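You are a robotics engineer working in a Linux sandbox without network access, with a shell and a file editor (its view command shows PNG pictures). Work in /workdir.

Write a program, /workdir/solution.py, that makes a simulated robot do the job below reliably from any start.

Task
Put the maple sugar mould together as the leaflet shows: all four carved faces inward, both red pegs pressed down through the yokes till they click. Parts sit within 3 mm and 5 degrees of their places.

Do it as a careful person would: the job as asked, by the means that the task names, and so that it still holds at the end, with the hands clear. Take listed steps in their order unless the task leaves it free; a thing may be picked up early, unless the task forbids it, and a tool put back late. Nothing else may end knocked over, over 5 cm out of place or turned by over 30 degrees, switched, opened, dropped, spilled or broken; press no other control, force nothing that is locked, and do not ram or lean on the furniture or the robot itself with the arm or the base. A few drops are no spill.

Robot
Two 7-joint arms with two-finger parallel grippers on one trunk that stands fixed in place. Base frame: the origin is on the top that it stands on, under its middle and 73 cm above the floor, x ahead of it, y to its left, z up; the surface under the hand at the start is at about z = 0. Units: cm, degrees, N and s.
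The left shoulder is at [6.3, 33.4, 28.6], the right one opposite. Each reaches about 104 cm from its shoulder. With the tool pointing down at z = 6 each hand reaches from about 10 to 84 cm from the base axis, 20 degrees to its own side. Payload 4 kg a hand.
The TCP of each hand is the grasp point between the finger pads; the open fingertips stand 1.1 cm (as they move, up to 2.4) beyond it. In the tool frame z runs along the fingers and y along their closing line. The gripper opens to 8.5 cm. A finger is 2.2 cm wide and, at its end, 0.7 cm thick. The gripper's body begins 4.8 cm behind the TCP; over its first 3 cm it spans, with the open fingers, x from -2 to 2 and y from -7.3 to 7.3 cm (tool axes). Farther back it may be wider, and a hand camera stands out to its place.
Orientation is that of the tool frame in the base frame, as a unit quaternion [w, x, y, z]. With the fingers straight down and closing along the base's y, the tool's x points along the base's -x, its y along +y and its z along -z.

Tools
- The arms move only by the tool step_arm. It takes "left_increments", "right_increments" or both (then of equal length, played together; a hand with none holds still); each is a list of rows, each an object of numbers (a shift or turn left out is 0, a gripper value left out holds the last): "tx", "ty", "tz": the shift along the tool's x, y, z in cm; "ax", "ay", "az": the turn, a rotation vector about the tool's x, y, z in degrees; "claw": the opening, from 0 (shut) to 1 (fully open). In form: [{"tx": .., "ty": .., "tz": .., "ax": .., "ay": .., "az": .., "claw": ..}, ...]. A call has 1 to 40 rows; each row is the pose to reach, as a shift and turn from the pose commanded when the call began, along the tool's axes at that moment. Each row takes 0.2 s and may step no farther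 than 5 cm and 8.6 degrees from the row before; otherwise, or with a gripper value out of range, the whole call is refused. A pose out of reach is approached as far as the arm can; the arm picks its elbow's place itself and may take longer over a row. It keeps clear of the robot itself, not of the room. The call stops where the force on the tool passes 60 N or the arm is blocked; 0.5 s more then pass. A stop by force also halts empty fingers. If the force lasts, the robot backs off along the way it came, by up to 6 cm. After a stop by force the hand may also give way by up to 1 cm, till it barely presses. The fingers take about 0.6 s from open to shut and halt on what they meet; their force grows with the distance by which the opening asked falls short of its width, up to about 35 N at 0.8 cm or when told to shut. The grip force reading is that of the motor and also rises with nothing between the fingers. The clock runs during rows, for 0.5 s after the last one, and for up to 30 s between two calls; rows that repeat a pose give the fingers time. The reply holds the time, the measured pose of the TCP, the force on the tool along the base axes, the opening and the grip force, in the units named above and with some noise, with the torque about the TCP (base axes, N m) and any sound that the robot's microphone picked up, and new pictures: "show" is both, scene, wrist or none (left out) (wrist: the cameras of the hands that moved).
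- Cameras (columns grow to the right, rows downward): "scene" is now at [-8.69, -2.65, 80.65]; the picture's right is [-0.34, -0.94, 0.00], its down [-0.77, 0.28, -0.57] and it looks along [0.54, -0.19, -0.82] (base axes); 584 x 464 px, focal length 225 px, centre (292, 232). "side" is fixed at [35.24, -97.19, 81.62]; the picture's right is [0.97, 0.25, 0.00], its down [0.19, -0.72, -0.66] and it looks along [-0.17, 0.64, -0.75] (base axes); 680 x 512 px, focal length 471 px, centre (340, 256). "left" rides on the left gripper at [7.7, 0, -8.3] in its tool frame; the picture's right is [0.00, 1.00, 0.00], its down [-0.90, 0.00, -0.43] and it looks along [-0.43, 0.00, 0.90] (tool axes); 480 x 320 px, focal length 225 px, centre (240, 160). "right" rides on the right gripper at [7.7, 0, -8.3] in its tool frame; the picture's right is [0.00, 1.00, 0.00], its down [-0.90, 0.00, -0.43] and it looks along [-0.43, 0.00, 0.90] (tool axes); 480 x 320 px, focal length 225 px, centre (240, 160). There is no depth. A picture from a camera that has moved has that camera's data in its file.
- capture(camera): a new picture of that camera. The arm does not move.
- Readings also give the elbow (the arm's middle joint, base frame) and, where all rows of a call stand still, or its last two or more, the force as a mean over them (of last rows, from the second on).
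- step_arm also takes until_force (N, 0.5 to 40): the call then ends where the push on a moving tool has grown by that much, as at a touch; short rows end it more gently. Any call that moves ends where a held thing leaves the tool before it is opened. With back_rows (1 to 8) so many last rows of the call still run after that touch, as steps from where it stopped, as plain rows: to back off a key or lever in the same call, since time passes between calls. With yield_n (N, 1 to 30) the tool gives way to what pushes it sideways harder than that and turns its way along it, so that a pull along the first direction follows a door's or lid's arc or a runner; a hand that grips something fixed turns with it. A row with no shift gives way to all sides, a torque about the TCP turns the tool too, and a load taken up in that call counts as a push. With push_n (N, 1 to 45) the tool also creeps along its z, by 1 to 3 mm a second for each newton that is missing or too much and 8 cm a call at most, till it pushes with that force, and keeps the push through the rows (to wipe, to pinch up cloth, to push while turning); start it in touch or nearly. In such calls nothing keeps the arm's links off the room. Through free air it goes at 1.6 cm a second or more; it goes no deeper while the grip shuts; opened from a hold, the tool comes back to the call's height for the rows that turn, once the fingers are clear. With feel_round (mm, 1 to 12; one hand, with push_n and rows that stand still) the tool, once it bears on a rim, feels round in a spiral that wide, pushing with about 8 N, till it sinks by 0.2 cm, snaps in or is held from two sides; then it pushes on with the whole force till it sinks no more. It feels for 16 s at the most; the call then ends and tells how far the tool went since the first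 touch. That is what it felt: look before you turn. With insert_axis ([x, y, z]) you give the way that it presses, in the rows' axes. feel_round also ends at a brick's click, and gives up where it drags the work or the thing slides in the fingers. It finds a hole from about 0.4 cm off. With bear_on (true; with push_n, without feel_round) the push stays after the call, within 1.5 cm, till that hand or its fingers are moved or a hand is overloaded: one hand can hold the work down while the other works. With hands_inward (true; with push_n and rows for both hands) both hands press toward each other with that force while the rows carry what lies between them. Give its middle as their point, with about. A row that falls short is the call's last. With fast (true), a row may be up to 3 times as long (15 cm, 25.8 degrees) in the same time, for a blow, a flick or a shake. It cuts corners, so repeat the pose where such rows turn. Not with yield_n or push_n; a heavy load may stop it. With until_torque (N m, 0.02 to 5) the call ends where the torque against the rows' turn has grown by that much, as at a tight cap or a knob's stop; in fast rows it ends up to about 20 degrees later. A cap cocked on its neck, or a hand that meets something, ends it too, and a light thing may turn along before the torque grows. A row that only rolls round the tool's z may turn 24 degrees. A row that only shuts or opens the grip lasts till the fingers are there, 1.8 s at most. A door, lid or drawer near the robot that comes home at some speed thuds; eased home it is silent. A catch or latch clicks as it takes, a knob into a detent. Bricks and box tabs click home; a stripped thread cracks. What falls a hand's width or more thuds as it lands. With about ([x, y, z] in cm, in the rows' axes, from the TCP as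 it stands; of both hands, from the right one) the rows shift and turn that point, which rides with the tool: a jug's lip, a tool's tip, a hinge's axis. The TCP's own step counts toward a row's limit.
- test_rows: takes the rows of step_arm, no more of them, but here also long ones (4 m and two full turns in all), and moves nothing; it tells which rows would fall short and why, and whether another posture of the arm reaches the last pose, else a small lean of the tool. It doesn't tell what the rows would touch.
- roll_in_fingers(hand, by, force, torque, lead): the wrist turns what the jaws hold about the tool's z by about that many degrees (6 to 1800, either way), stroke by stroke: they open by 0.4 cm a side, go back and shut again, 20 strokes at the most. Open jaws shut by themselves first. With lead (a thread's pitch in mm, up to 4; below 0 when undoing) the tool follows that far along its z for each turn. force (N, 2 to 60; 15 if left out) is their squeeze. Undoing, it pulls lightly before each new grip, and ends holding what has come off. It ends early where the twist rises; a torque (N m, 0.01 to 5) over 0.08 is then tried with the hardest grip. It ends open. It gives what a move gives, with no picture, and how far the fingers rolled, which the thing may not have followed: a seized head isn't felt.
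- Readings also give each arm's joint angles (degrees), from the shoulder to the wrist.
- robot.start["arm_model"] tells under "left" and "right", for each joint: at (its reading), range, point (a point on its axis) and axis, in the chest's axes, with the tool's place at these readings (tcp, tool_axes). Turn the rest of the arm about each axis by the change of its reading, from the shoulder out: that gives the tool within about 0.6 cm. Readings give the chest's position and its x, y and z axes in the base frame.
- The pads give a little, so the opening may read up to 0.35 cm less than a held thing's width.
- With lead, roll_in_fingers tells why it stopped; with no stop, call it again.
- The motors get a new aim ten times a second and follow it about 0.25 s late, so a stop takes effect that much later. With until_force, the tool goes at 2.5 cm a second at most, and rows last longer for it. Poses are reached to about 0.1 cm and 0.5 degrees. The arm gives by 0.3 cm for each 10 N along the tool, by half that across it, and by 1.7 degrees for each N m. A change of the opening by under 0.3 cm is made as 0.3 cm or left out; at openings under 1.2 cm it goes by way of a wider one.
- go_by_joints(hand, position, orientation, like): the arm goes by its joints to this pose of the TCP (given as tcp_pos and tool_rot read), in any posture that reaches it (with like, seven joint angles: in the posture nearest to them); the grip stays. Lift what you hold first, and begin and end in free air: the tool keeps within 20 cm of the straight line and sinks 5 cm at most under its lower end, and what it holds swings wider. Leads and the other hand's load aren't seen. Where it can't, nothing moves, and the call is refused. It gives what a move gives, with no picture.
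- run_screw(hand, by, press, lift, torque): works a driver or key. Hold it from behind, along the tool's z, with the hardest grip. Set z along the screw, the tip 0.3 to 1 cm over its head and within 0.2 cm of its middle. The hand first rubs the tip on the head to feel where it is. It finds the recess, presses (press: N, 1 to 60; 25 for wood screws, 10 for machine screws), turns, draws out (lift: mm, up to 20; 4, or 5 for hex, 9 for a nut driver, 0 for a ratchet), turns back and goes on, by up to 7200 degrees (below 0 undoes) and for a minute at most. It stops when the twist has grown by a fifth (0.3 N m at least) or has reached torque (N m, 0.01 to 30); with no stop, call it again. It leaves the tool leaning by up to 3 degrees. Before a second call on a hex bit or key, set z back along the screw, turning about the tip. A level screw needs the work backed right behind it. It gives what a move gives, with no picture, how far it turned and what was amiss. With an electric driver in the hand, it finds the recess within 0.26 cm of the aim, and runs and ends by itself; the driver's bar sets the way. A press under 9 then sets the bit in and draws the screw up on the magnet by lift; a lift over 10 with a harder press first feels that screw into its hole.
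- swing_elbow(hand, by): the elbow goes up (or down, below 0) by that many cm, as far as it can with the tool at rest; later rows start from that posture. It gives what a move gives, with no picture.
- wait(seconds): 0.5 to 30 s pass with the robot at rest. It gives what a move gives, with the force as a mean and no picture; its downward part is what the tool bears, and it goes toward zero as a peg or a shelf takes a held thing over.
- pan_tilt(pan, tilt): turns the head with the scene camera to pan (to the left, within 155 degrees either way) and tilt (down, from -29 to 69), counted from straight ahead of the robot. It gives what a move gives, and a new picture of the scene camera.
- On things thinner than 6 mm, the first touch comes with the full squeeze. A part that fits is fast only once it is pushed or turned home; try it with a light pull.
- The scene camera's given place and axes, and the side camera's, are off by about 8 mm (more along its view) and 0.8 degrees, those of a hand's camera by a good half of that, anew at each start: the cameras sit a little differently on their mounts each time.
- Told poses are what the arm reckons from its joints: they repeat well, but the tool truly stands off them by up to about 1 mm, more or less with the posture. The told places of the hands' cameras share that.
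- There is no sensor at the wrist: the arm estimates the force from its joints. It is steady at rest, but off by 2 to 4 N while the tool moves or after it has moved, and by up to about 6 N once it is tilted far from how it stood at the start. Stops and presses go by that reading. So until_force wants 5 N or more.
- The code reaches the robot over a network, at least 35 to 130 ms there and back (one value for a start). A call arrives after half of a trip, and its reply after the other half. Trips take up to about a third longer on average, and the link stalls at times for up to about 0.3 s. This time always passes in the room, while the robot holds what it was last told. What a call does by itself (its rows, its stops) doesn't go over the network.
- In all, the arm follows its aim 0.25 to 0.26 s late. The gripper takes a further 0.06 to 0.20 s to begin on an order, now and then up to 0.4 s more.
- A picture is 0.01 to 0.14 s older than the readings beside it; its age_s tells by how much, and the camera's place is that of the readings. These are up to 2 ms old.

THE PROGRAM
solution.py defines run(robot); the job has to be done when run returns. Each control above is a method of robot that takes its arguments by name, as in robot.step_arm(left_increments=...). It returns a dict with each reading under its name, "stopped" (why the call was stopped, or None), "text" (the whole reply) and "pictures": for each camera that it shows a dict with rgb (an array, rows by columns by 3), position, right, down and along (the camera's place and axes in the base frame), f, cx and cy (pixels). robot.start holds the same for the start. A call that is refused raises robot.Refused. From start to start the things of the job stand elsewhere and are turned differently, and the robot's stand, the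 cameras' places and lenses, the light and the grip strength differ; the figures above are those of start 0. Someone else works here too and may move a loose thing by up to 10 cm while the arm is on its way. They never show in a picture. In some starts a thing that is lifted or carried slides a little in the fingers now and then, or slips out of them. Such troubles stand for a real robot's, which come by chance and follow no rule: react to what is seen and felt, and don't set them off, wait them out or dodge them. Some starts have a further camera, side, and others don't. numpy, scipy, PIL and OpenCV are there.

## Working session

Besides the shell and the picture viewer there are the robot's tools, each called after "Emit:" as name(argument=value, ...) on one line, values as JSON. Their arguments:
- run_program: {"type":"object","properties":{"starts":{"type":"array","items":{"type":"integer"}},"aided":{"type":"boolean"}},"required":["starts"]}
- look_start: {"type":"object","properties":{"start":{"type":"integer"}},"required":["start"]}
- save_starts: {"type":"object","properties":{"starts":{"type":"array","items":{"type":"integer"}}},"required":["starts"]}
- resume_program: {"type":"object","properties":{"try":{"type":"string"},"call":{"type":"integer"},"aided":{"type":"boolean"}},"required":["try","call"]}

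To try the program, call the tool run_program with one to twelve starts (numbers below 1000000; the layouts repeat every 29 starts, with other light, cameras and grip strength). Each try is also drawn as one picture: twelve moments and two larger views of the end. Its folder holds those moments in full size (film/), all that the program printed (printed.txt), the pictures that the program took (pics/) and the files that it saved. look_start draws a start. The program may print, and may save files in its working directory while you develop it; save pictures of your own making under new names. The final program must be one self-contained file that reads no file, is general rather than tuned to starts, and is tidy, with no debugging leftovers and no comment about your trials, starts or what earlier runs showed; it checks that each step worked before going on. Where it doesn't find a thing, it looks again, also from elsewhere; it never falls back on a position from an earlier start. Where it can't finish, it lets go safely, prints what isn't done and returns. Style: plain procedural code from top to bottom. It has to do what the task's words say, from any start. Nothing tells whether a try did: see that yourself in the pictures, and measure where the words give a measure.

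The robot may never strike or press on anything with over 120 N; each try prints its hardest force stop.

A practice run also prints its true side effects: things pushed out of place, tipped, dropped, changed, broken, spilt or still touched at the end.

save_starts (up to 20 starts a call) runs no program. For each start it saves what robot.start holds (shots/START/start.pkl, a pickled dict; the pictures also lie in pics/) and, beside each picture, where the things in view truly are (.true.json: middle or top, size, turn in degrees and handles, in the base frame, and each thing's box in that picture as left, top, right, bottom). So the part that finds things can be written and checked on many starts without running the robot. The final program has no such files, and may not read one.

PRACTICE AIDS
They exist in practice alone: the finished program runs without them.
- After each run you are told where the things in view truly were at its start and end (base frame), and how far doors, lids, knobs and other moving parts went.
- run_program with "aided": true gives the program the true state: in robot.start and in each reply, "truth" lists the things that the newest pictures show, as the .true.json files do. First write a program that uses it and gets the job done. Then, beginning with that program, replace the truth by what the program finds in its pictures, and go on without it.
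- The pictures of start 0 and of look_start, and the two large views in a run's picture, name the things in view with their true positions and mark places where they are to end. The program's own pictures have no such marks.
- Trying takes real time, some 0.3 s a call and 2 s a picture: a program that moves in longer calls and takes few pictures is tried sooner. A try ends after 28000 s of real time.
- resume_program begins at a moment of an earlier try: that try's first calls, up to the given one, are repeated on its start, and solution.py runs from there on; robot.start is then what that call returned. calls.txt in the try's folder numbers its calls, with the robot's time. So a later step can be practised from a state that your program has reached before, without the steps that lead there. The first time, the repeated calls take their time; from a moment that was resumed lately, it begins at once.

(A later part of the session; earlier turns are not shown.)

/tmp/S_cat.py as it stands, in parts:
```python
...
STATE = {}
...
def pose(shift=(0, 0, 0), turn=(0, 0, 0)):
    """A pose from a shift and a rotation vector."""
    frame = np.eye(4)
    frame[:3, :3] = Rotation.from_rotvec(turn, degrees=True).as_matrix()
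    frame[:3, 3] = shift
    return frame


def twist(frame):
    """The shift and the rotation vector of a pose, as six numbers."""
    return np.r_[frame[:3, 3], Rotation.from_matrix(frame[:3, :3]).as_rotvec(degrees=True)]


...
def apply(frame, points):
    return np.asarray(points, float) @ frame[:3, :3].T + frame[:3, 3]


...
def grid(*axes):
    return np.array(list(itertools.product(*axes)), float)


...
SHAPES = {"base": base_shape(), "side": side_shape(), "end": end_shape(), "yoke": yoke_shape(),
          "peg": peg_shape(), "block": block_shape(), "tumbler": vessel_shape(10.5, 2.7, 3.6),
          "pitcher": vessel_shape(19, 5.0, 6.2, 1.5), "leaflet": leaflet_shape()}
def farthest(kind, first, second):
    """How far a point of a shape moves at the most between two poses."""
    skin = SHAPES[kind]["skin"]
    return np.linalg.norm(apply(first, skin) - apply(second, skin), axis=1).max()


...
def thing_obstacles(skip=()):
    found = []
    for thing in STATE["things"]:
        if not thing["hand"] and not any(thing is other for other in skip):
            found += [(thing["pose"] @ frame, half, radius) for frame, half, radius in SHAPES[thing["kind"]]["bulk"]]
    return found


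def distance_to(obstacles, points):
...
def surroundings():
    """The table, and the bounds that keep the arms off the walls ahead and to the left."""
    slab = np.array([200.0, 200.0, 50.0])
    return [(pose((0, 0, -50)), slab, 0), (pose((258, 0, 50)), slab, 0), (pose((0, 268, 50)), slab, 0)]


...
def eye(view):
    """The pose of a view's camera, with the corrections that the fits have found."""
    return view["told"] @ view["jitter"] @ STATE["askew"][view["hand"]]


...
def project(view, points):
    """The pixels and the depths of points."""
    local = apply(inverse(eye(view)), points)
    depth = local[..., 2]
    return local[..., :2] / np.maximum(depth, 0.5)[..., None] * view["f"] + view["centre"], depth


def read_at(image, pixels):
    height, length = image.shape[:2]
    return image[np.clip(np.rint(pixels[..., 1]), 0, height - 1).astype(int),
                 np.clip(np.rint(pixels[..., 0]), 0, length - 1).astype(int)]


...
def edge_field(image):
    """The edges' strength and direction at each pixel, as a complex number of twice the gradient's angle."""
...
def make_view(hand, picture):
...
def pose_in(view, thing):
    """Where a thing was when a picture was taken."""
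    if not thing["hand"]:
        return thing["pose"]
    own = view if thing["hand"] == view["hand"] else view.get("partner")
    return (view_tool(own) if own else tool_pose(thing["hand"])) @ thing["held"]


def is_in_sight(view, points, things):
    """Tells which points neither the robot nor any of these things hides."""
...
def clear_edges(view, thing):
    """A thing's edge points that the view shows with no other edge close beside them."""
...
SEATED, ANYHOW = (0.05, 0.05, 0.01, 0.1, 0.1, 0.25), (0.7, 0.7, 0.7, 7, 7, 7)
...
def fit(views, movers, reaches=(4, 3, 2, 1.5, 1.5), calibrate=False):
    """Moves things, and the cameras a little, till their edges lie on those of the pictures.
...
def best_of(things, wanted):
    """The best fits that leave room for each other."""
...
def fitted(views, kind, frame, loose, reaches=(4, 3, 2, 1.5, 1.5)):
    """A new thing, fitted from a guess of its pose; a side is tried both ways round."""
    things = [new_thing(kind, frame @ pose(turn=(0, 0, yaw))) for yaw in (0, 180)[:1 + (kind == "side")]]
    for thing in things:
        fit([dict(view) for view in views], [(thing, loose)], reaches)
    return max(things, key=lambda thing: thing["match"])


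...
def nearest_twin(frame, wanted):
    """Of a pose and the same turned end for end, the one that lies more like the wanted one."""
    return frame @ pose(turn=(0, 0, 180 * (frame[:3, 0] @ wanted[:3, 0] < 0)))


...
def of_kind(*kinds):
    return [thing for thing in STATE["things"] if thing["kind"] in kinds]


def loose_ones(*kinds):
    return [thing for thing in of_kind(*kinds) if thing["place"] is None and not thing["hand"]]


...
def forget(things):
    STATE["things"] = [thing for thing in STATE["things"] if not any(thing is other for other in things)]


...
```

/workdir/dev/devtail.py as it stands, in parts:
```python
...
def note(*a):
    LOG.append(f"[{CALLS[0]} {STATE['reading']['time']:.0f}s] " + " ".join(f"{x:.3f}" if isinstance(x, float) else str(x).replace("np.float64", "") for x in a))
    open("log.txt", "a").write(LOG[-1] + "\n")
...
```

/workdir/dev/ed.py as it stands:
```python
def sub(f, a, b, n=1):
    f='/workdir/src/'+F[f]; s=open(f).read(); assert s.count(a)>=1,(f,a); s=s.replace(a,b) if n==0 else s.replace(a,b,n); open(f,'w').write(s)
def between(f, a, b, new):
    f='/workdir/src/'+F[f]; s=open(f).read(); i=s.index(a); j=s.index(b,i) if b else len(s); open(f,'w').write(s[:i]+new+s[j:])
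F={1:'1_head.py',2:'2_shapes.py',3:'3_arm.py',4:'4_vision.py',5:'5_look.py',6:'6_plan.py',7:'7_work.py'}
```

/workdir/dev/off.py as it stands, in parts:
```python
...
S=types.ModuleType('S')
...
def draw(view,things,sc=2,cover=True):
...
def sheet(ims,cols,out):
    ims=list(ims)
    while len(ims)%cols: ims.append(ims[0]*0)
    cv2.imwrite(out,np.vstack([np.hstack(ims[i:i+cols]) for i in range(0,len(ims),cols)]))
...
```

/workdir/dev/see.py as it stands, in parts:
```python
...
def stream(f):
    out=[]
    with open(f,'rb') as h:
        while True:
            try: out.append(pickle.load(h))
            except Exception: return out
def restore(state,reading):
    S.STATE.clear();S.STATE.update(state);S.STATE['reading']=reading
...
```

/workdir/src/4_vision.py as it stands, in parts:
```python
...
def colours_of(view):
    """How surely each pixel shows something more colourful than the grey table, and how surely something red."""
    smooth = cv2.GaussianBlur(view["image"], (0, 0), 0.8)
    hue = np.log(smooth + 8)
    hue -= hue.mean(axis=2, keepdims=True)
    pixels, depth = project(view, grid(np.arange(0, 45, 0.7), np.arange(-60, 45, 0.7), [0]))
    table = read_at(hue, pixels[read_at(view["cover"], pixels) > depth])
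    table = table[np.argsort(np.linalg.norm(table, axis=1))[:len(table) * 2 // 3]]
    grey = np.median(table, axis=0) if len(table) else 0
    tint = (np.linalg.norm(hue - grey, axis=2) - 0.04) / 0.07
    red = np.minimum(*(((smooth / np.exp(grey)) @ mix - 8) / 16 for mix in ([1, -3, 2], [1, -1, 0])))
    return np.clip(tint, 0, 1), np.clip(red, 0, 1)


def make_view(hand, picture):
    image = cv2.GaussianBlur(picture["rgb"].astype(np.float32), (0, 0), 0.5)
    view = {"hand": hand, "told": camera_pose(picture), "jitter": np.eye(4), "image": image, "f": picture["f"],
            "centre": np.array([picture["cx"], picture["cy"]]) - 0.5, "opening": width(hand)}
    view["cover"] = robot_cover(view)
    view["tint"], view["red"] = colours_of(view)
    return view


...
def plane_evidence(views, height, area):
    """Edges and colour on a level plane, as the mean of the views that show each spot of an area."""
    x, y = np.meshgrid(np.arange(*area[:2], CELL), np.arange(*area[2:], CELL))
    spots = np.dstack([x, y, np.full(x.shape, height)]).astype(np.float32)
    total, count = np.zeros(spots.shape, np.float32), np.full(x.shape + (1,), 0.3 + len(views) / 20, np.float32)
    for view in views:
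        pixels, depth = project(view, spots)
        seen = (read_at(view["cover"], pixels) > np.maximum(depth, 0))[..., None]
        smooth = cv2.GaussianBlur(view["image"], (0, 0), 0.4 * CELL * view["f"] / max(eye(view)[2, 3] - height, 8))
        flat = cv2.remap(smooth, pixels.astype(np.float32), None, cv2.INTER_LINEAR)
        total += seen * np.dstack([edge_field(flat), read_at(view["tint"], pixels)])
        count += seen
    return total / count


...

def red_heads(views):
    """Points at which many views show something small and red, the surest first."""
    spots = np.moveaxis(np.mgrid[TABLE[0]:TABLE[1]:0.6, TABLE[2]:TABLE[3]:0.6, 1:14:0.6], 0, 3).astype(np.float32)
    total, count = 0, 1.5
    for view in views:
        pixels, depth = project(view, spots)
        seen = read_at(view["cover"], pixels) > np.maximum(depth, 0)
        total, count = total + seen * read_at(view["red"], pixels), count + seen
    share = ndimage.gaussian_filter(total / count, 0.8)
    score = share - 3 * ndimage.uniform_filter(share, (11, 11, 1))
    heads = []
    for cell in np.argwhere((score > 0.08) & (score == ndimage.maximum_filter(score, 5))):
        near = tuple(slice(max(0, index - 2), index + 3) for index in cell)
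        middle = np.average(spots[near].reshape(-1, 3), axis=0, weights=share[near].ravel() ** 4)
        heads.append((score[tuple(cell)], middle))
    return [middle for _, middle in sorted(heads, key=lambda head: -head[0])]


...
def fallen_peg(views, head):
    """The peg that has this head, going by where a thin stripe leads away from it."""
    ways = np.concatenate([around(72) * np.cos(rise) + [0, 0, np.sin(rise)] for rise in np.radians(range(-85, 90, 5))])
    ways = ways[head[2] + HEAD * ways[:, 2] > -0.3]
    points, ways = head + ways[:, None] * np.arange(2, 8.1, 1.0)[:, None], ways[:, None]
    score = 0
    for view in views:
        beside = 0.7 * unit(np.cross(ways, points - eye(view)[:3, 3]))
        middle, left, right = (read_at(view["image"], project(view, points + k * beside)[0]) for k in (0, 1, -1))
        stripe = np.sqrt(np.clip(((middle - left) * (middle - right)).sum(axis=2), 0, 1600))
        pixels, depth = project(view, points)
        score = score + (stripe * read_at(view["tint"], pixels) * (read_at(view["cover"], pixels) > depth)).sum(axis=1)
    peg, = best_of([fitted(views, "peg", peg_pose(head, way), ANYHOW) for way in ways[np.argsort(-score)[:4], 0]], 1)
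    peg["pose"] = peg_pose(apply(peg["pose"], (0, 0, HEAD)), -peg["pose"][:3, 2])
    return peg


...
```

View /tmp/a.png

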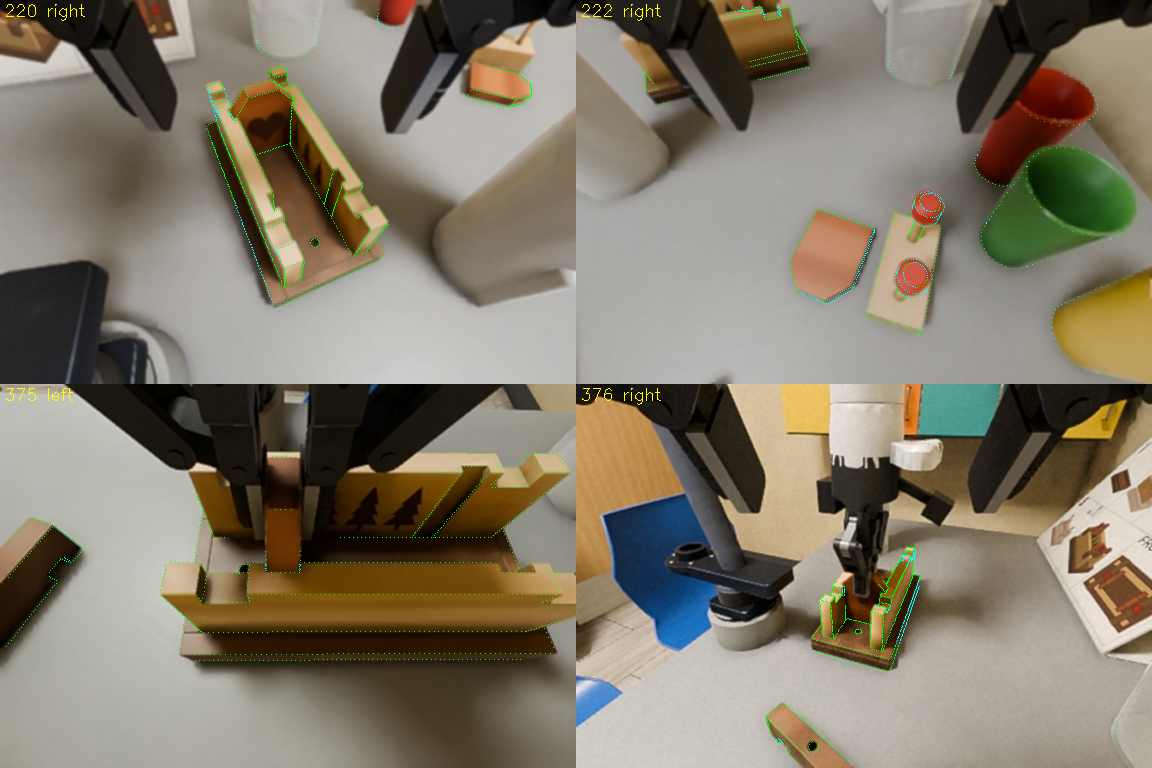

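```bash
cd /workdir && cat > dev/stats.py <<'E'
import sys,re,glob
for d in sys.argv[1:]:
    L=open(d+'/log.txt').read().split('\n'); out=[]; pick=None; tp=0; kind=''
    for l in L:
        m=re.match(r'\[(\d+) (\d+)s\] (.*)',l)
        if not m: continue
        n,t,s=int(m[1]),int(m[2]),m[3]
        if s.startswith('plan'): kind=s.split()[1]; out.append(kind[0]+('*' if 'stage' in s else ''))
        if s.startswith('picked'): pick,tp=n,t
        if 'left the tool' in s: out.append(f'<OUT+{n-pick}c/{t-tp}s>')
        if s.startswith('SLID'): out.append('~')
        if s.startswith('down') and not s.startswith('down 0'): out.append('.')
        if s.startswith('FAILED'): out.append('F')
        if s.startswith('NO PLAN'): out.append('NP')
        if s.startswith('DOUBT'): out.append('?'+s.split()[1])
        if s.startswith('pressed'): out.append('P' if 'True' in s else 'p!')
        if s.startswith('REFUSED'): out.append('R')
        if s.startswith('watch 0'): out.append('w0')
    print(d[5:],' '.join(out).replace(' .','.')[:230])
E
python3 dev/stats.py runs/0{08,09,10,11}*
```

```text
008_start11 s ~ s <OUT+2c/3s> F s e ~ ~ ?side F <OUT+14c/31s> e F e ~ ~ ~ e <OUT+4c/6s> F
008_start2 s s ~... e ~ ~ ~ ~ ~ ~. ~ ~. ~ ~ ~. ~ ~ ~ ?side F e ~ ~ ~ ~ ~ ~. ~ ~. ~ ~ ~. ~ ~ ~. ~ ~ ~. ~ ~ ~. ~ ~. ~ ~ ~. ~. ~ ~ ~. ~ ~ ~. F R e ~ ~ ~ e* e ~ ~ ~ ~ ~. ~ ~. y y ~. p... P p P
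008_start24 s ~ ~. s <OUT+4c/9s> F s e <OUT+2c/4s> F e ~ ~ ~ ~ ~ ~ ~. ~ ~ ~ ?side F e ~ ~ ~ e* e ~ ~ ~ y ~ ~ y ~ p P p ~ ~ P
008_start27 s s ~ ~........ e ~ ?base F e* ~ e ~ e ~ ~ ~ ~ ~. ~ ~. ~ ~. ~ ~. ~ ~ ~. ~ ~. ~ ~. ~ ~. ~ ~. ~ ~ ~ ?side F e* ~ e ?end F e ~ ~ ~ y ~ y ~ ~ ~. ~ ~ ~. ~ ~ ?end F
008_start6 s s* s e ~ ~ ~ ~ ~ ~. ~ ~. e ~ ~ ~ ~ ~. ~ ~ ~. ~ ~ ~. ~ ~ ~. ~ ~ ~. ~ ~ ~. ~ ~ ~. y y ?base F y p ~ ~ ~ ~. P p P s ?side F s* F s* F
008_start7 s s ?base F s e ~ ~ ~ ~. ~. e ~ y ~ y p ~ P p ~ P
009_start11 s s. e F e e <OUT+2c/3s> F e* w0 e y y. p... P p P
009_start2 s s e e..... y y <OUT+2c/3s> F y* R F <OUT+28c/93s> y* F y* R F R y* y <OUT+2c/4s> F
009_start24 s s e.. e...... ?side F e y y p P p P
009_start27 s s e. e F e F e y y F y p........... F p........... F
010_start0 s s e ~ e ~ y y p ~. P p P
010_start1 s s ~ e ~ e ~ ~ ~. y y F y F y F y F y F y F y F y F
010_start2 s ~ s......... F s......... F s* ~ s e ~ e ~ ~ ~ ~. y ~. y ~ p ~ ~ P p. P
010_start24 s s e ~ e ~ ~ ~. y y <OUT+3c/7s> F NP F NP F NP F NP F NP F NP F NP F
010_start27 s s ~. e ~ e ~ ~ y y ~ ~........ ~. F y* y ?base F y. ~.. ~.. NP F p ~ P p ~ P
010_start3 s s ~ e e ~ y ~ ~ y F y. y ~ p ~ ~ ~. P p ~ ~ ~ p! p! F p! P
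011_start1 s s ~ e e ~ y ~.. y ~ p P p P
011_start10 s s e e ~ y ~.. y ~ ~ ~...... ~... p P p P
011_start12 s s e ~ e.. y. ~.. y ~.. p P p P
011_start14 s ~ s ~ e......... F e ~......... F e......... F e......... F e* e......... F e......... F e......... F e......... F
011_start15 s s e e ~ y ~. y p P p P
011_start24 s s e e ~ y y ~.. p P p P
011_start4 s s e e y. y p. P p P
011_start5 s s ~ e e ~ y <OUT+2c/3s> F y y* R y ~ ~ ~. ~.. p P p P
011_start6 s s* s e e ~ y y F y p P p ~ ~ P
011_start7 s s ~ ~. e e y.... y ~ p P p P
011_start8 s s <OUT+3c/5s> F s <OUT+1c/3s> F s e <OUT+2c/3s> F e NP F NP F NP F NP F NP F
011_start9 s s e ~ e <OUT+2c/3s> F NP F NP F NP F NP F NP F NP F NP F
```

```bash
cd /workdir/dev && export OMP_NUM_THREADS=1 && python3 - <<'E'
from ed import *
sub(4,'''def red_heads(views):''','''def strange_marks(view):
    """What the known things don't explain in a view: the edges' field, and colour (1) against bare table (-1)."""
    hidden, drawn = (view["cover"] < 999).astype(np.uint8), np.zeros(view["cover"].shape, np.uint8)
    for thing in STATE["things"]:
        frame = pose_in(view, thing)
        for part, half, radius in SHAPES[thing["kind"]]["bulk"]:
            pixels, depth = project(view, apply(frame @ part, grid(*[(-1, 1)] * 3) * (half + [radius, radius, 0])))
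            if depth.max() > 10:
                cv2.fillConvexPoly(hidden, cv2.convexHull(np.rint(pixels[depth > 2]).astype(np.int32)), 1)
        for pixel in np.rint(project(view, apply(frame, clear_edges(view, thing)[0]))[0]).astype(int):
            cv2.circle(drawn, pixel, 2, 1, -1)
    edges = edge_field(view["image"]) * ((view["cover"] > 998) & (drawn == 0))[..., None]
    return np.dstack([edges, np.where(hidden, 0.1, 1) * (2 * view["tint"] - 1) * (view["cover"] > 998)]).astype(np.float32)


def pose_merits(views, maps, kind, turns, middles):
    """How well a shape meets the strange marks of the views, for many turns and places of its middle."""
    form = SHAPES[kind]
    points, ways, _ = (column[::len(column) // 40] for column in form["edges"])
    points = points - [0, 0, form["size"][2] / 2]
    turns = turns.transpose(0, 2, 1).astype(np.float32)
    edges, ways = points.astype(np.float32) @ turns + middles[:, None].astype(np.float32), ways.astype(np.float32) @ turns
    inner = 0.85 * edges + 0.15 * middles[:, None].astype(np.float32)
    merit = 0
    for view, marks in zip(views, maps):
        camera = eye(view).astype(np.float32)
        local, core = ((spots - camera[:3, 3]) @ camera[:3, :3] for spots in (edges, inner))
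        flat, core = (spots[..., :2] / np.maximum(spots[..., 2:], 1) for spots in (local, core))
        along = ways @ camera[:3, :3]
        along = (along[..., :2] - flat * along[..., 2:]).view(np.complex64)[..., 0]
        seen, colour = (cv2.remap(marks, (spots * view["f"] + view["centre"]).astype(np.float32), None, cv2.INTER_LINEAR)
                        for spots in (flat, core))
        along = along ** 2 / (np.abs(along) ** 2 + 0.02)
        merit = merit + (0.5 * colour[..., 2] - seen[..., 0] * along.real - seen[..., 1] * along.imag).mean(axis=1)
    depth = np.maximum(-distance_to(solid_obstacles(middles.mean(axis=0)), edges), 0)
    return merit / len(views) - depth.mean(axis=1)


def solid_obstacles(point):
    return [each for each in thing_obstacles() if distance_to([each], point) < 25] + surroundings()[:1]


def search_tumbled(views, kind, point):
    """Fits for a part that lies anyhow near a point: many random poses climb, and the poorer ones drop out."""
    views = sorted((view for view in views if is_in_sight(view, point[None], [])[0]),
                   key=lambda view: np.linalg.norm(eye(view)[:3, 3] - point))[:12]
    marks = [strange_marks(view) for view in views]
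    spots = point * [1, 1, 0] + grid(np.arange(-16, 16, 0.7), np.arange(-16, 16, 0.7), np.arange(0.7, 12, 0.7))
    colour = sum(read_at(each[..., 2], project(view, spots)[0]) for view, each in zip(views, marks)) / max(len(views), 1)
    weights = np.maximum(colour + 0.05, 0) * (distance_to(solid_obstacles(point), spots) > 0.3)
    if len(views) < 3 or not weights.any():
        return []
    random = np.random.default_rng(len(STATE["shunned"]))
    middles, turns = random.choice(spots, 4000, p=weights / weights.sum()), Rotation.random(4000, random).as_matrix()
    for blur, count in ((0.8, 1500), (0.6, 500), (0.4, 200), (0.25, 100), (0.15, 40)):
        sigmas = [blur * view["f"] / np.linalg.norm(eye(view)[:3, 3] - point) for view in views]
        maps = [cv2.GaussianBlur(each, (0, 0), sigma) * np.float32([sigma, sigma, 1]) for each, sigma in zip(marks, sigmas)]
        merits = pose_merits(views, maps, kind, turns, middles)
        kept = np.argsort(-merits)[:count]
        turns, middles, merits = turns[kept], middles[kept], merits[kept]
        for _ in range(25):
            steps = random.normal(size=(count, 6)) * (random.random((count, 6)) < 0.5) * blur
            new = turns @ Rotation.from_rotvec(steps[:, 3:] * 1.6 / SHAPES[kind]["size"].max()).as_matrix(), middles + steps[:, :3]
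            tried = pose_merits(views, maps, kind, *new)
            better = tried > merits
            turns[better], middles[better], merits[better] = new[0][better], new[1][better], tried[better]
    frames = []
    for index in np.argsort(-merits):
        frame = pose(middles[index], Rotation.from_matrix(turns[index]).as_rotvec(degrees=True))
        frame = frame @ pose((0, 0, -SHAPES[kind]["size"][2] / 2))
        if all(farthest(kind, nearest_twin(frame, other), other) > 0.6 for other in frames):
            frames.append(frame)
            note("   cand", merits[index], twist(frame))
    return [fitted(views, kind, frame, ANYHOW) for frame in frames[:5]]


def red_heads(views):''')
E
cat > /workdir/dev/tum.py <<'E'
# tum.py RUN call kind : general search on the pictures of the look-round that ends at that call
import sys; sys.path.insert(0,'/workdir/dev')
from see import *
import copy
def look_round_views(run,end):
    P=stream(run+'/pics.pkl'); ST=stream(run+'/states.pkl'); i=max(k for k,p in enumerate(P) if p[0]<=end); j=i
    while j>0 and len(P[j-1][4]['shunned'])==len(P[i][4]['shunned']) and i-j<24 and P[j][0]-P[j-1][0]<5: j-=1
    restore(copy.deepcopy(ST[min(P[i][0],len(ST)-1)]),P[i][3]); V=[]
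    for n,hand,pic,reading,state in P[j:i+1]:
        S.STATE['reading']=reading; V.append(S.make_view(hand,pic))
    S.fit(V,[(t,S.NUDGED) for t in S.of_kind('base')+S.loose_ones(*S.LOOSE) if t['pose'][2,2]>.99])
    return V
if __name__=='__main__':
    run,end,kind=sys.argv[1],int(sys.argv[2]),sys.argv[3]
    V=look_round_views(run,end); ref=[t for t in S.loose_ones(kind) if t['pose'][2,2]<.9]; S.forget(ref)
    spot=S.STATE['spot'] if len(sys.argv)<5 else np.array([float(sys.argv[4]),float(sys.argv[5]),0])
    print(len(V),spot,[S.twist(t['pose']) for t in ref]); t0=time.time()
    F=S.search_tumbled(V,kind,spot); print(f'{time.time()-t0:.0f}s')
    for t in F: print(round(t['match'],2),int(t['count']),S.twist(t['pose']))
    best=S.best_of(F,1)[0]; S.STATE['things'].append(best); c=S.apply(best['pose'],(0,0,S.SHAPES[kind]['size'][2]/2))
    ims=[]
    for v in sorted((v for v in V if S.is_in_sight(v,c[None],[])[0]),key=lambda v:np.linalg.norm(S.eye(v)[:3,3]-c))[:6]:
        im=draw(v,[best],sc=2.5,cover=False); u=S.project(v,c)[0]; x,y=int((479-u[0])*2.5),int((319-u[1])*2.5); im=np.pad(im,((150,150),(170,170),(0,0))); ims.append(im[y:y+300,x:x+340])
    sheet(ims,3,'/tmp/a.png')
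E
cd ..; V=1 python3 dev/tum.py runs/011_start8 350 end | cut -c1-150 | tail -22
```

```text
25 [ 27.85 -27.74   0.  ] []
   cand 0.5914031806446257 [ 27.699 -28.77    0.587 -46.001  53.713 -89.375]
   cand 0.560131251232566 [ 27.271 -28.503   0.752  58.459  46.452  71.914]
   cand 0.5489955516088576 [ 27.706 -28.631   0.771  52.977  38.609  79.089]
   cand 0.5478778316913039 [ 27.085 -28.66    1.079 -67.144  73.036 -69.594]
   cand 0.5475439429283142 [ 29.884 -32.492   1.851  11.381 125.727 116.535]
   cand 0.5457856059074402 [  31.149  -25.265    1.045   -3.344 -112.832  127.117]
   cand 0.5454216003417969 [ 30.021 -32.644   1.612   1.85  124.013 118.875]
   cand 0.5407511946784059 [ 27.093 -28.588   0.915 -58.454  68.503 -71.264]
6s
0.88 1888 [ 27.718 -28.688   0.557 -45.413  53.912 -88.252]
0.86 1890 [ 27.692 -28.677   0.526  51.879  43.645  71.901]
0.88 1882 [ 27.726 -28.678   0.57   51.756  43.554  72.148]
0.36 1658 [ 27.234 -28.695   1.097 -67.789  69.812 -69.024]
0.38 1771 [ 30.034 -32.323   1.716  -0.87  118.628 114.198]
```

View /tmp/a.png

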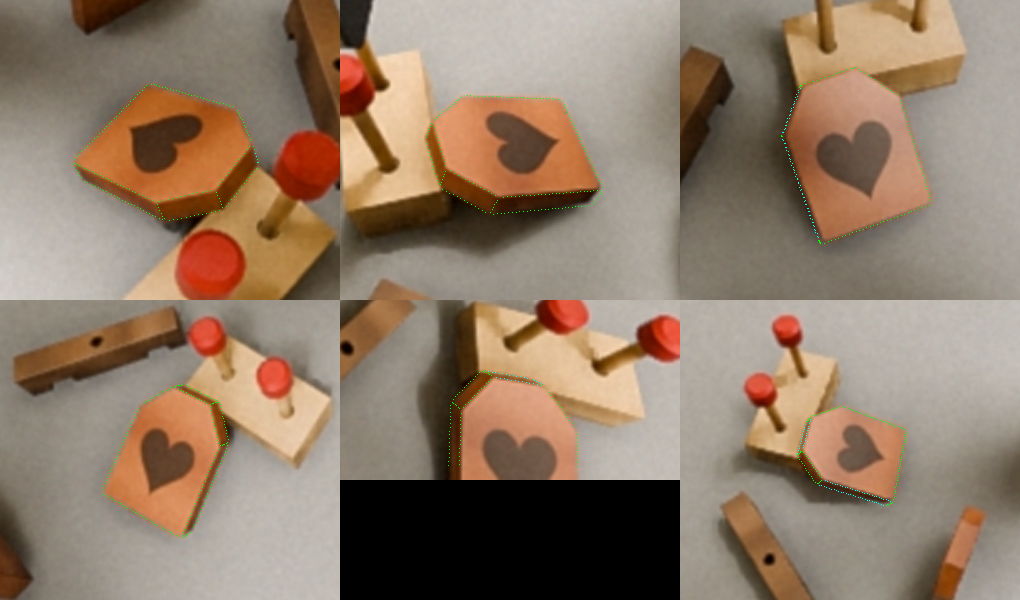

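```bash
cd /workdir; export OMP_NUM_THREADS=1; grep -n "FAILED\|found yoke\|found end" runs/011_start5/log.txt runs/009_start{2,11}/log.txt | cut -c1-130 | grep -v "\[[0-9][0-9] " | head -30; (V=1 python3 dev/tum.py runs/011_start9 226 end | cut -c1-150 | tail -12 ; ) & V=1 python3 dev/tum.py runs/010_start24 306 yoke > /tmp/o2; wait; tail -12 /tmp/o2
```

```text
runs/011_start5/log.txt:109:[195 428s] FAILED
runs/011_start5/log.txt:114:[230 533s] found end []
runs/011_start5/log.txt:115:[230 533s] found yoke [((0.88), 1541, [9.8, -21.7, 1.0, 85.2, 34.4, 34.4]), ((0.86), 1515, [18.5, -35.
runs/011_start5/log.txt:122:[256 622s] found end []
runs/011_start5/log.txt:123:[256 622s] found yoke [((0.88), 2627, [9.8, -21.7, 1.0, 85.1, 34.5, 34.5]), ((0.87), 2052, [18.5, -35.
runs/009_start2/log.txt:181:[293 591s] FAILED
runs/009_start2/log.txt:187:[330 698s] found end []
runs/009_start2/log.txt:188:[330 698s] found yoke [((0.84), 1409, [9.7, -18.3, 1.0, 49.7, -93.5, -93.5]), ((0.56), 114, [39.1, 25.
runs/009_start2/log.txt:196:[355 782s] found end []
runs/009_start2/log.txt:197:[355 782s] found yoke [((0.87), 2741, [9.7, -18.3, 1.0, 49.8, -93.4, -93.4])]
runs/009_start2/log.txt:207:[368 814s] FAILED
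runs/009_start2/log.txt:215:[404 936s] found end []
runs/009_start2/log.txt:216:[404 936s] found yoke []
runs/009_start2/log.txt:224:[433 1019s] found end []
runs/009_start2/log.txt:225:[433 1019s] found yoke []
runs/009_start2/log.txt:229:[435 1036s] FAILED
runs/009_start2/log.txt:235:[471 1148s] found end []
runs/009_start2/log.txt:236:[471 1148s] found yoke [((0.94), 1389, [21.8, -36.6, 1.0, 63.2, -78.0, -78.0]), ((0.57), 109, [39.1, 2
runs/009_start2/log.txt:244:[491 1222s] found end []
runs/009_start2/log.txt:245:[491 1222s] found yoke [((0.93), 2184, [21.8, -36.6, 1.0, 63.2, -78.0, -78.0])]
runs/009_start2/log.txt:255:[502 1255s] FAILED
runs/009_start2/log.txt:262:[537 1353s] found end []
runs/009_start2/log.txt:263:[537 1353s] found yoke []
runs/009_start2/log.txt:271:[560 1425s] found end []
runs/009_start2/log.txt:272:[560 1425s] found yoke []
runs/009_start2/log.txt:290:[583 1480s] FAILED
runs/009_start11/log.txt:72:[130 300s] FAILED
runs/009_start11/log.txt:77:[163 389s] found end [((0.87), 1401, [31.9, -25.5, 0.0, 0.0, -0.1, -116.8]), ((0.86), 831, [27.2, -44.
runs/009_start11/log.txt:78:[163 389s] found yoke [((0.92), 1567, [24.4, -14.2, 0.0, 0.0, -0.0, -84.9]), ((0.88), 875, [41.5, -60.
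runs/009_start11/log.txt:85:[189 497s] found end [((0.87), 1736, [31.9, -25.5, 0.0, 0.1, -0.1, -116.6]), ((0.85), 833, [27.2, -44.
   cand 0.3839438813073294 [  14.597  -26.178    2.756  -92.862  -85.708 -127.234]
   cand 0.38308219114939374 [  14.629  -26.511    2.583  -75.524  -80.807 -136.156]
   cand 0.3827498257160187 [ 14.935 -25.972   2.68  -54.667  59.748   4.324]
   cand 0.382400366522017 [ 12.883 -26.903   2.744 -55.696  72.983 -11.216]
   cand 0.3823005755742391 [ 12.651 -27.556   2.689  93.704  81.498 122.89 ]
   cand 0.38151860379037406 [ 13.775 -26.912   2.529 -54.603  54.069   4.475]
5s
0.07 1650 [  13.934  -26.646    2.692  -85.658  -80.776 -135.184]
0.08 1690 [ 13.967 -26.654   2.498 -59.893  65.342  -3.852]
0.08 1707 [ 13.598 -27.049   2.646  88.634  86.109 130.289]
0.08 1641 [ 14.42  -26.572   2.519 -59.968  58.975   2.449]
0.09 1725 [ 13.295 -27.03    2.763 -61.301  68.139  -4.608]
   cand 0.45509404082630955 [ 27.646 -24.678   0.155   0.986   1.861 -62.828]
   cand 0.43978047024372013 [ 26.56  -23.688   1.014  24.983  21.192 116.34 ]
   cand 0.4382164755532908 [ 26.495 -24.106   1.031  -8.455  21.624 -56.152]
   cand 0.43489168064538825 [ 26.135 -24.196   1.381 -39.335  41.296 -48.993]
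   cand 0.43186754681343253 [ 28.191 -22.924   2.502 -32.893 -94.674  78.848]
   cand 0.4176313877105713 [ 26.011 -23.474   1.423 -15.277  28.166 -54.923]
6s
0.88 2456 [ 28.868 -24.009   1.059  82.292 -44.181 -44.438]
0.89 2449 [ 28.865 -24.007   1.063 -49.951 -93.162  92.549]
0.82 2364 [ 28.883 -23.987   1.089 -50.392 -93.769  92.031]
0.63 2438 [ 26.327 -25.677   1.092 -82.683  45.161 -43.683]
0.58 2464 [ 26.248 -25.534   1.092  50.72   93.175  92.879]
```

```bash
cd /workdir; export OMP_NUM_THREADS=1; cat > /tmp/m.py <<'E'
import sys; sys.path.insert(0,'/workdir/dev')
from tum import *
V=look_round_views(sys.argv[1],int(sys.argv[2])); S.forget([t for t in S.loose_ones(sys.argv[3]) if t['pose'][2,2]<.9]); p=S.STATE['spot']; print(p)
V=sorted((v for v in V if S.is_in_sight(v,p[None],[])[0]),key=lambda v:np.linalg.norm(S.eye(v)[:3,3]-p))[:6]
ims=[]
for v in V:
    m=S.strange_marks(v); e=np.hypot(m[...,0],m[...,1])
    im=np.dstack([e*255,np.clip(m[...,2],0,1)*200,np.clip(-m[...,2],0,1)*80]).clip(0,255).astype(np.uint8)
    ims+=[cv2.resize(x,None,fx=.6,fy=.6,interpolation=cv2.INTER_AREA) for x in (v['image'][::-1,::-1,::-1].clip(0,255).astype(np.uint8),im[::-1,::-1].copy())]
sheet(ims,4,'/tmp/a.png')
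E
python3 /tmp/m.py runs/011_start9 226 end
```

```text
[ 16.381 -14.888  -0.03 ]
```

View /tmp/a.png

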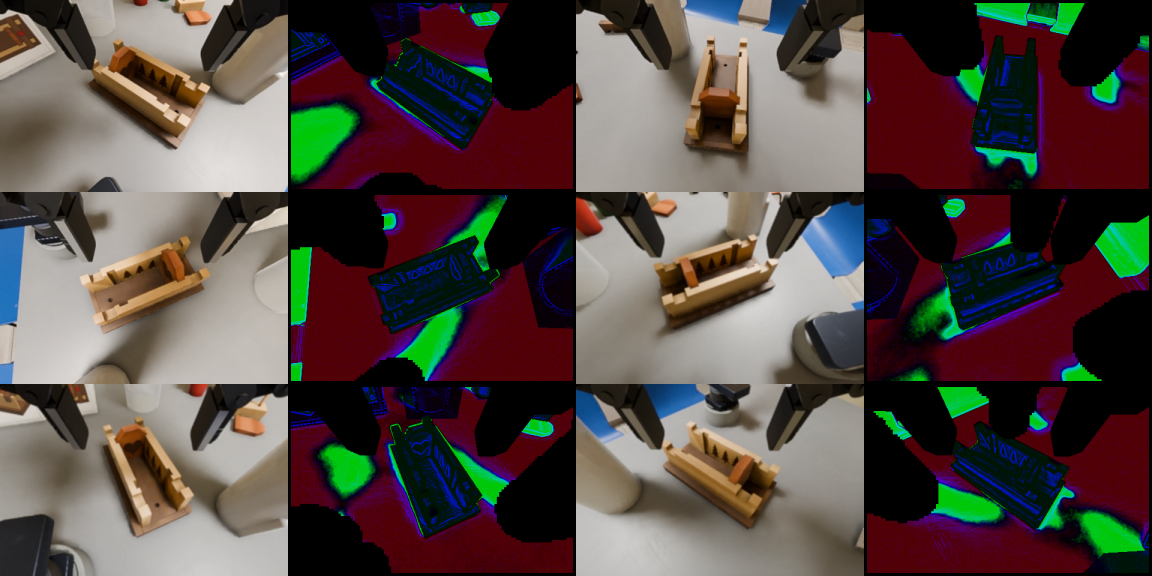

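```bash
cd /workdir/dev && export OMP_NUM_THREADS=1 && python3 - <<'E'
from ed import *
sub(4,'''    tint = (np.linalg.norm(hue - grey, axis=2) - 0.04) / 0.07
''','')
sub(4,'return np.clip(tint, 0, 1), np.clip(red, 0, 1)','return np.linalg.norm(hue - grey, axis=2), np.clip(red, 0, 1)')
sub(4,'How surely each pixel shows something more colourful than the grey table, and how surely something red.','How much more colourful than the grey table each pixel is, and how surely it shows something red.')
sub(4,'def make_view(','''def tinted(view, pixels):
    return np.clip((read_at(view["tint"], pixels) - 0.04) / 0.07, 0, 1)


def make_view(''')
sub(4,'read_at(view["tint"], pixels)])','tinted(view, pixels)])')
sub(4,'stripe * read_at(view["tint"], pixels)','stripe * tinted(view, pixels)')
sub(4,'(2 * view["tint"] - 1)','np.clip((view["tint"] - 0.2) / 0.08, -1, 1)')
sub(4,'0.5 * colour[..., 2]','0.3 * colour[..., 2]')
sub(4,'''            tried = pose_merits(''','''            flipped = random.random(count) < 0.2
            new[0][flipped] = new[0][flipped] @ random.choice(FLIPS, flipped.sum())
            tried = pose_merits(''')
sub(4,'def strange_marks(','''FLIPS = Rotation.create_group("O").as_matrix()


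def strange_marks(''')
sub(4,'def pose_merits(','''def strangest_spot(views):
    """The spot of the table with the most colour that nothing known explains."""
    spots = np.moveaxis(np.mgrid[-5:56.0, -72:62.0, 1:2], 0, 3)[:, :, 0]
    total, count = 0, 2
    for view in views:
        pixels, depth = project(view, spots)
        colour = read_at(strange_marks(view)[..., 2], pixels) * (depth > 0)
        total, count = total + colour, count + np.abs(colour)
    share = np.maximum(total / count + 0.2, 0)
    score = ndimage.gaussian_filter(share, 1.2) - ndimage.uniform_filter(share, 21)
    return spots.reshape(-1, 3)[score.argmax()]


def pose_merits(''')
E
sed -i "s/spot=S.STATE\['spot'\] if/spot=S.strangest_spot(V) if/" tum.py; cd ..; cat > /tmp/t.sh <<'E'
export OMP_NUM_THREADS=1
t(){ echo "== $*"; V=1 python3 dev/tum.py "$@" > /tmp/o$$_$BASHPID; grep -v cand /tmp/o$$_$BASHPID | head -4 | cut -c1-150; grep cand /tmp/o$$_$BASHPID | head -2; }
(t runs/011_start9 226 end; t runs/011_start8 350 end; t runs/011_start8 323 end; t runs/009_start2 491 yoke ) > /tmp/o1 & (t runs/010_start24 306 yoke; t runs/011_start5 256 yoke; t runs/011_start5 230 yoke; t runs/009_start2 355 yoke) > /tmp/o2; wait; cat /tmp/o1 /tmp/o2
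E
bash /tmp/t.sh
```

```text
== runs/011_start9 226 end
== runs/011_start8 350 end
== runs/011_start8 323 end
== runs/009_start2 491 yoke
== runs/010_start24 306 yoke
== runs/011_start5 256 yoke
== runs/011_start5 230 yoke
== runs/009_start2 355 yokegrep: /tmp/o5195_5200: No such file or directory
grep: /tmp/o5195_5203: No such file or directory
grep: /tmp/o5195_5206: No such file or directory
grep: /tmp/o5195_5209: No such file or directory
grep: /tmp/o5195_5212: No such file or directory
grep: /tmp/o5195_5215: No such file or directory
grep: /tmp/o5195_5218: No such file or directory
grep: /tmp/o5195_5221: No such file or directory
grep: /tmp/o5195_5224: No such file or directory
grep: /tmp/o5195_5227: No such file or directory
grep: /tmp/o5195_5230: No such file or directory
grep: /tmp/o5195_5233: No such file or directory
grep: /tmp/o5195_5236: No such file or directory
grep: /tmp/o5195_5239: No such file or directory
grep: /tmp/o5195_5241: No such file or directory
grep: /tmp/o5195_5244: No such file or directory
```

```bash
cd /workdir; sed -i 's|^t(){.*|t(){ echo "== $*"; o=$(V=1 python3 dev/tum.py "$@"); echo "$o" \| grep -v cand \| head -4 \| cut -c1-150; echo "$o" \| grep cand \| head -2; }|' /tmp/t.sh; bash /tmp/t.sh
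```

```text
== runs/011_start9 226 end
25 [ 29. -47.   1.] [array([ 30.318, -44.58 ,   0.692,  87.728, -23.754, -23.75 ])]
5s
0.85 1720 [ 30.316 -44.569   0.753  88.677 -23.65  -23.332]
0.85 1708 [  30.361  -44.583    0.739  -30.14  -110.857  109.455]
   cand 0.4715483486652374 [ 30.228 -44.535   0.829  88.551 -22.122 -23.085]
   cand 0.4488855302333832 [  30.485  -44.575    0.839  -31.03  -106.416  107.783]
== runs/011_start8 350 end
25 [ 31. -29.   1.] []
5s
0.9 1872 [ 27.707 -28.686   0.542  51.824  43.573  71.902]
0.9 1865 [ 27.708 -28.674   0.544 -45.305  54.011 -88.045]
   cand 0.43131518363952637 [ 27.698 -28.714   0.653  52.628  44.011  70.551]
   cand 0.39682729781523585 [ 27.787 -28.409   0.827 -41.154  60.688 -84.736]
== runs/011_start8 323 end
16 [ 31. -29.   1.] []
5s
0.88 1618 [ 27.717 -28.69    0.591 -45.237  53.865 -88.148]
0.88 1629 [ 27.72  -28.697   0.595  51.65   43.545  72.194]
   cand 0.40744476325641543 [ 27.719 -28.643   0.619 -45.49   55.808 -88.715]
   cand 0.39159271121025085 [ 27.745 -28.714   0.751  51.207  44.015  76.064]
== runs/009_start2 491 yoke
24 [12. 41.  1.] [array([ 21.766, -36.594,   1.003, -74.541, -60.352,  60.347])]
2s
0.12 931 [ 14.673  41.51    0.994  41.174 -64.774 -99.441]
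0.1 887 [ 12.205  42.641   2.389 -71.4   114.714 -62.454]
   cand 0.22670018672943115 [  14.562   41.832    0.959   38.828  -61.484 -101.281]
   cand 0.22490227222442627 [ 12.363  43.015   2.47  -72.494 115.509 -64.247]
== runs/010_start24 306 yoke
25 [ 28. -25.   1.] []
6s
0.88 2699 [ 28.806 -23.953   1.079  82.777 -44.573 -44.192]
0.63 2597 [ 26.273 -25.618   1.053  50.513  92.984  93.07 ]
   cand 0.461083322763443 [ 28.893 -24.058   1.1    81.9   -44.886 -43.468]
   cand 0.42507362365722656 [ 26.334 -25.567   1.073  49.275  91.213  94.902]
== runs/011_start5 256 yoke
24 [13. 43.  1.] [array([  9.785, -21.743,   0.989,  85.104,  34.529,  34.541])]
3s
0.12 1052 [ 12.662  43.6     2.149 100.098  66.172  40.425]
0.13 1039 [ 12.736  43.418   2.399 -75.476 119.555 -58.772]
   cand 0.31458034279734587 [12.707 43.571  2.39  96.982 69.432 39.33 ]
   cand 0.3132575452327728 [ 12.98   43.595   2.694 -73.812 120.63  -59.53 ]
== runs/011_start5 230 yoke
16 [12. 41.  1.] [array([  9.79 , -21.703,   0.999,  85.15 ,  34.39 ,  34.392])]
3s
0.1 901 [ 12.612  43.684   1.848 100.625  61.266  44.43 ]
0.12 1175 [ 12.632  43.371   2.273 -71.104 112.927 -65.782]
   cand 0.29379974478899046 [12.668 43.64   2.154 99.628 63.769 40.495]
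   cand 0.29161250591278076 [ 12.811  43.572   2.461 -68.176 115.387 -66.43 ]
== runs/009_start2 355 yoke
24 [12. 41.  1.] [array([  9.709, -18.296,   0.98 ,  49.778, -93.403, -93.388])]
3s
0.1 861 [ 12.275  42.371   2.15  -73.4   115.26  -61.256]
0.1 767 [ 12.153  42.692   1.761 -62.307 109.397 -66.732]
   cand 0.21592297110446665 [ 12.589  42.598   2.718 -77.533 116.158 -62.004]
   cand 0.21506881713867188 [ 12.344  43.031   2.181 -70.164 107.865 -68.945]
```

```bash
cd /workdir; export OMP_NUM_THREADS=1; cat > /tmp/m2.py <<'E'
import sys; sys.path.insert(0,'/workdir/dev')
from tum import *
V=look_round_views(sys.argv[1],int(sys.argv[2])); S.forget([t for t in S.loose_ones(sys.argv[3]) if t['pose'][2,2]<.9])
ims=[]
for p in (np.array([12,42,1.]),np.array([9.8,-21.7,1])):
  for v in sorted((v for v in V if S.is_in_sight(v,p[None],[])[0]),key=lambda v:np.linalg.norm(S.eye(v)[:3,3]-p))[:4]:
    m=S.strange_marks(v); e=np.hypot(m[...,0],m[...,1]); u=S.project(v,p)[0]; print(S.read_at(v['tint'],u).round(2),S.read_at(v['image'],u).round())
    im=np.dstack([e*255,np.clip(m[...,2],0,1)*200,np.clip(-m[...,2],0,1)*80]).clip(0,255).astype(np.uint8)
    ims+=[cv2.resize(x,None,fx=.6,fy=.6,interpolation=cv2.INTER_AREA) for x in (v['image'][::-1,::-1,::-1].clip(0,255).astype(np.uint8),im[::-1,::-1].copy())]
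sheet(ims,4,'/tmp/a.png')
E
python3 /tmp/m2.py runs/011_start5 230 yoke
```

```text
0.36 [90. 69. 46.]
0.35 [96. 75. 50.]
0.37 [88. 69. 44.]
0.38 [95. 72. 46.]
0.23 [120.  95.  74.]
0.11 [183. 158. 136.]
0.11 [191. 167. 145.]
0.12 [172. 149. 129.]
```

View /tmp/a.png

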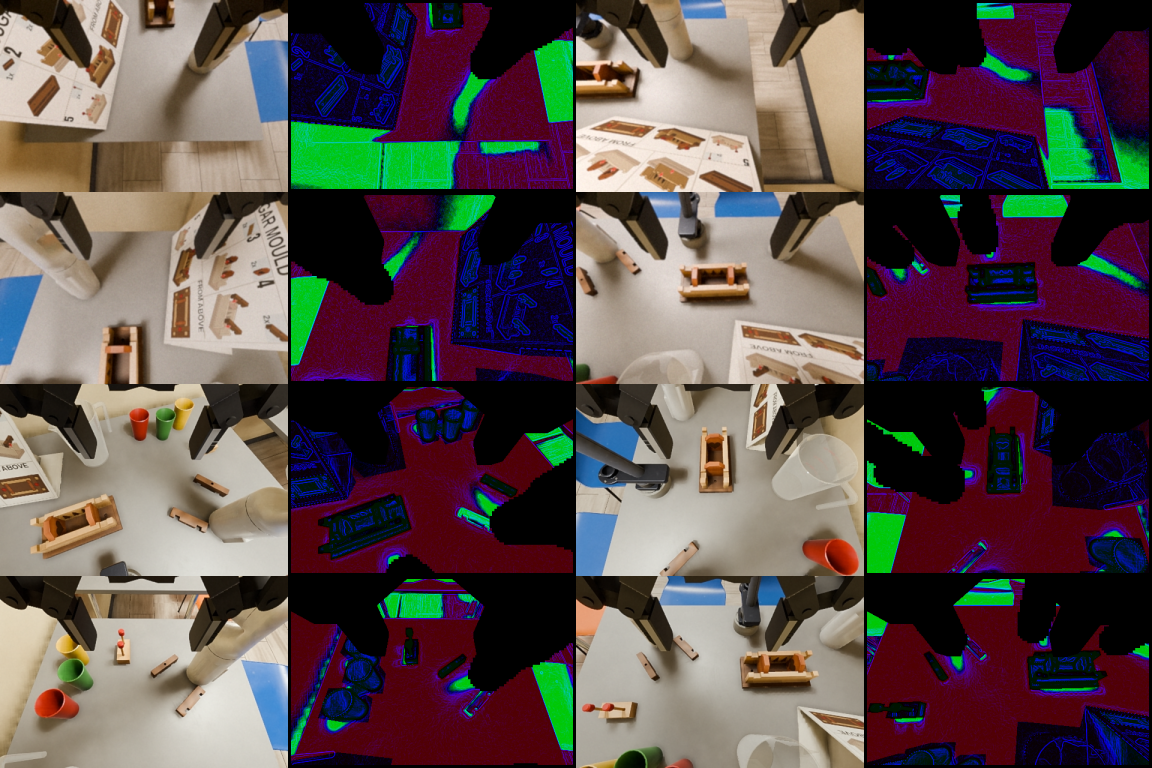

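```bash
cd /workdir/dev && export OMP_NUM_THREADS=1 && python3 - <<'E'
from ed import *
sub(4,'return np.linalg.norm(hue - grey, axis=2), np.clip(red, 0, 1)','return np.clip(tint, 0, 1), np.clip(red, 0, 1)')
sub(4,'    red = np.minimum(','    tint = (np.linalg.norm(hue - grey, axis=2) - 0.04) / 0.07\n    red = np.minimum(')
sub(4,'How much more colourful than the grey table each pixel is, and how surely it shows something red.','How surely each pixel shows something more colourful than the grey table, and how surely something red.')
between(4,'def tinted(','def make_view(','')
sub(4,'tinted(view, pixels)','read_at(view["tint"], pixels)',0)
between(4,'def strangest_spot','def pose_merits(','')
between(4,'    return np.dstack([edges, np.where(hidden','def pose_merits','''    is_crisp = cv2.dilate(np.linalg.norm(cv2.GaussianBlur(edges, (0, 0), 1), axis=2), np.ones((25, 25))) > 0.35
    colour = np.where(hidden, 0.1, 1) * (2 * view["tint"] * is_crisp - 1) * (view["cover"] > 998)
    return np.dstack([edges, colour]).astype(np.float32)


''')
E
sed -i "s/spot=S.strangest_spot(V) if/spot=S.STATE['spot'] if/" tum.py; cd ..; sed -i 's|t runs/011_start9 226 end|t runs/011_start9 226 end 32 -40|' /tmp/t.sh; bash /tmp/t.sh
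```

```text
== runs/011_start9 226 end 32 -40
25 [ 32. -40.   0.] [array([ 30.318, -44.58 ,   0.692,  87.728, -23.754, -23.75 ])]
5s
0.89 1450 [ 30.285 -44.588   0.685  88.124 -23.763 -23.446]
0.9 1428 [  30.307  -44.604    0.702  -30.035 -110.829  109.658]
   cand 0.49160611629486084 [ 30.21  -44.459   0.772  87.916 -22.561 -23.156]
   cand 0.4600006796064831 [  30.429  -44.605    0.997  -28.919 -107.981  104.195]
== runs/011_start8 350 end
25 [ 27.85 -27.74   0.  ] []
5s
0.89 1887 [ 27.72  -28.676   0.562  51.799  43.617  71.983]
0.9 1887 [ 27.72  -28.685   0.559  51.755  43.6    71.88 ]
   cand 0.4355344942637852 [ 27.72  -28.7     0.633  52.993  44.434  72.044]
   cand 0.4101196073350452 [ 27.752 -28.792   0.646  47.311  42.399  70.454]
== runs/011_start8 323 end
16 [ 27.85 -27.74   0.  ] []
4s
0.88 1521 [ 27.733 -28.682   0.601 -45.287  53.837 -88.245]
0.89 1528 [ 27.736 -28.687   0.603 -45.322  53.787 -88.339]
   cand 0.4321468472480774 [ 27.728 -28.65    0.646 -44.848  54.719 -88.05 ]
   cand 0.4105790002005441 [ 27.814 -28.762   0.671 -44.471  50.507 -92.943]
== runs/009_start2 491 yoke
24 [ 21.43 -36.76   0.  ] [array([ 21.766, -36.594,   1.003, -74.541, -60.352,  60.347])]
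5s
0.92 2023 [ 21.769 -36.557   1.012  63.026 -77.651 -78.363]
0.92 1980 [ 21.764 -36.561   1.007 -74.057 -60.059  60.455]
   cand 0.43199095129966736 [ 21.805 -36.359   1.158  64.249 -77.885 -78.95 ]
   cand 0.42157128522562426 [ 21.789 -36.481   1.185 -72.352 -54.909  65.47 ]
== runs/010_start24 306 yoke
25 [18.719 -4.281  0.021] []
6s
0.89 2430 [ 28.858 -24.005   1.068  82.078 -43.901 -44.681]
0.88 2382 [ 28.861 -24.008   1.058 -49.819 -92.757  92.73 ]
   cand 0.37288756425990616 [ 28.694 -23.728   1.439  82.243 -38.892 -48.672]
   cand 0.36370229721069336 [ 28.736 -23.877   1.079 -43.791 -78.487  99.732]
== runs/011_start5 256 yoke
24 [ 14.12 -18.63   0.  ] [array([  9.785, -21.743,   0.989,  85.104,  34.529,  34.541])]
5s
0.87 2290 [  9.761 -21.732   0.942  84.143  33.932  35.027]
0.48 2019 [ 12.22  -23.547   1.177 -87.338 -35.607  33.84 ]
   cand 0.2741663455963135 [  9.882 -21.609   1.371  88.219  35.909  34.021]
   cand 0.27295833826065063 [ 12.341 -23.453   1.2   -84.763 -35.745  33.985]
== runs/011_start5 230 yoke
16 [ 14.12 -18.63   0.  ] [array([  9.79 , -21.703,   0.999,  85.15 ,  34.39 ,  34.392])]
4s
0.87 1385 [   9.8    -21.7      0.89   -40.001   99.16  -103.036]
0.81 1465 [  9.855 -21.672   0.894  82.244  32.982  35.515]
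   cand 0.29397356510162354 [  10.006  -21.565    1.208  -40.537   98.751 -103.616]
   cand 0.29282276644263155 [ 10.214 -21.405   1.302  82.71   29.917  39.131]
== runs/009_start2 355 yoke
24 [ 13.43 -18.75   0.  ] [array([  9.709, -18.296,   0.98 ,  49.778, -93.403, -93.388])]
6s
0.86 2349 [  9.696 -18.322   0.926  49.726 -93.498 -93.265]
0.84 2358 [  9.719 -18.333   0.965  50.112 -94.323 -92.659]
   cand 0.3512881550677987 [  9.737 -18.203   1.003  48.283 -93.305 -93.332]
   cand 0.3345556370047636 [   9.746  -18.257    1.503   55.082 -102.907  -85.98 ]
```

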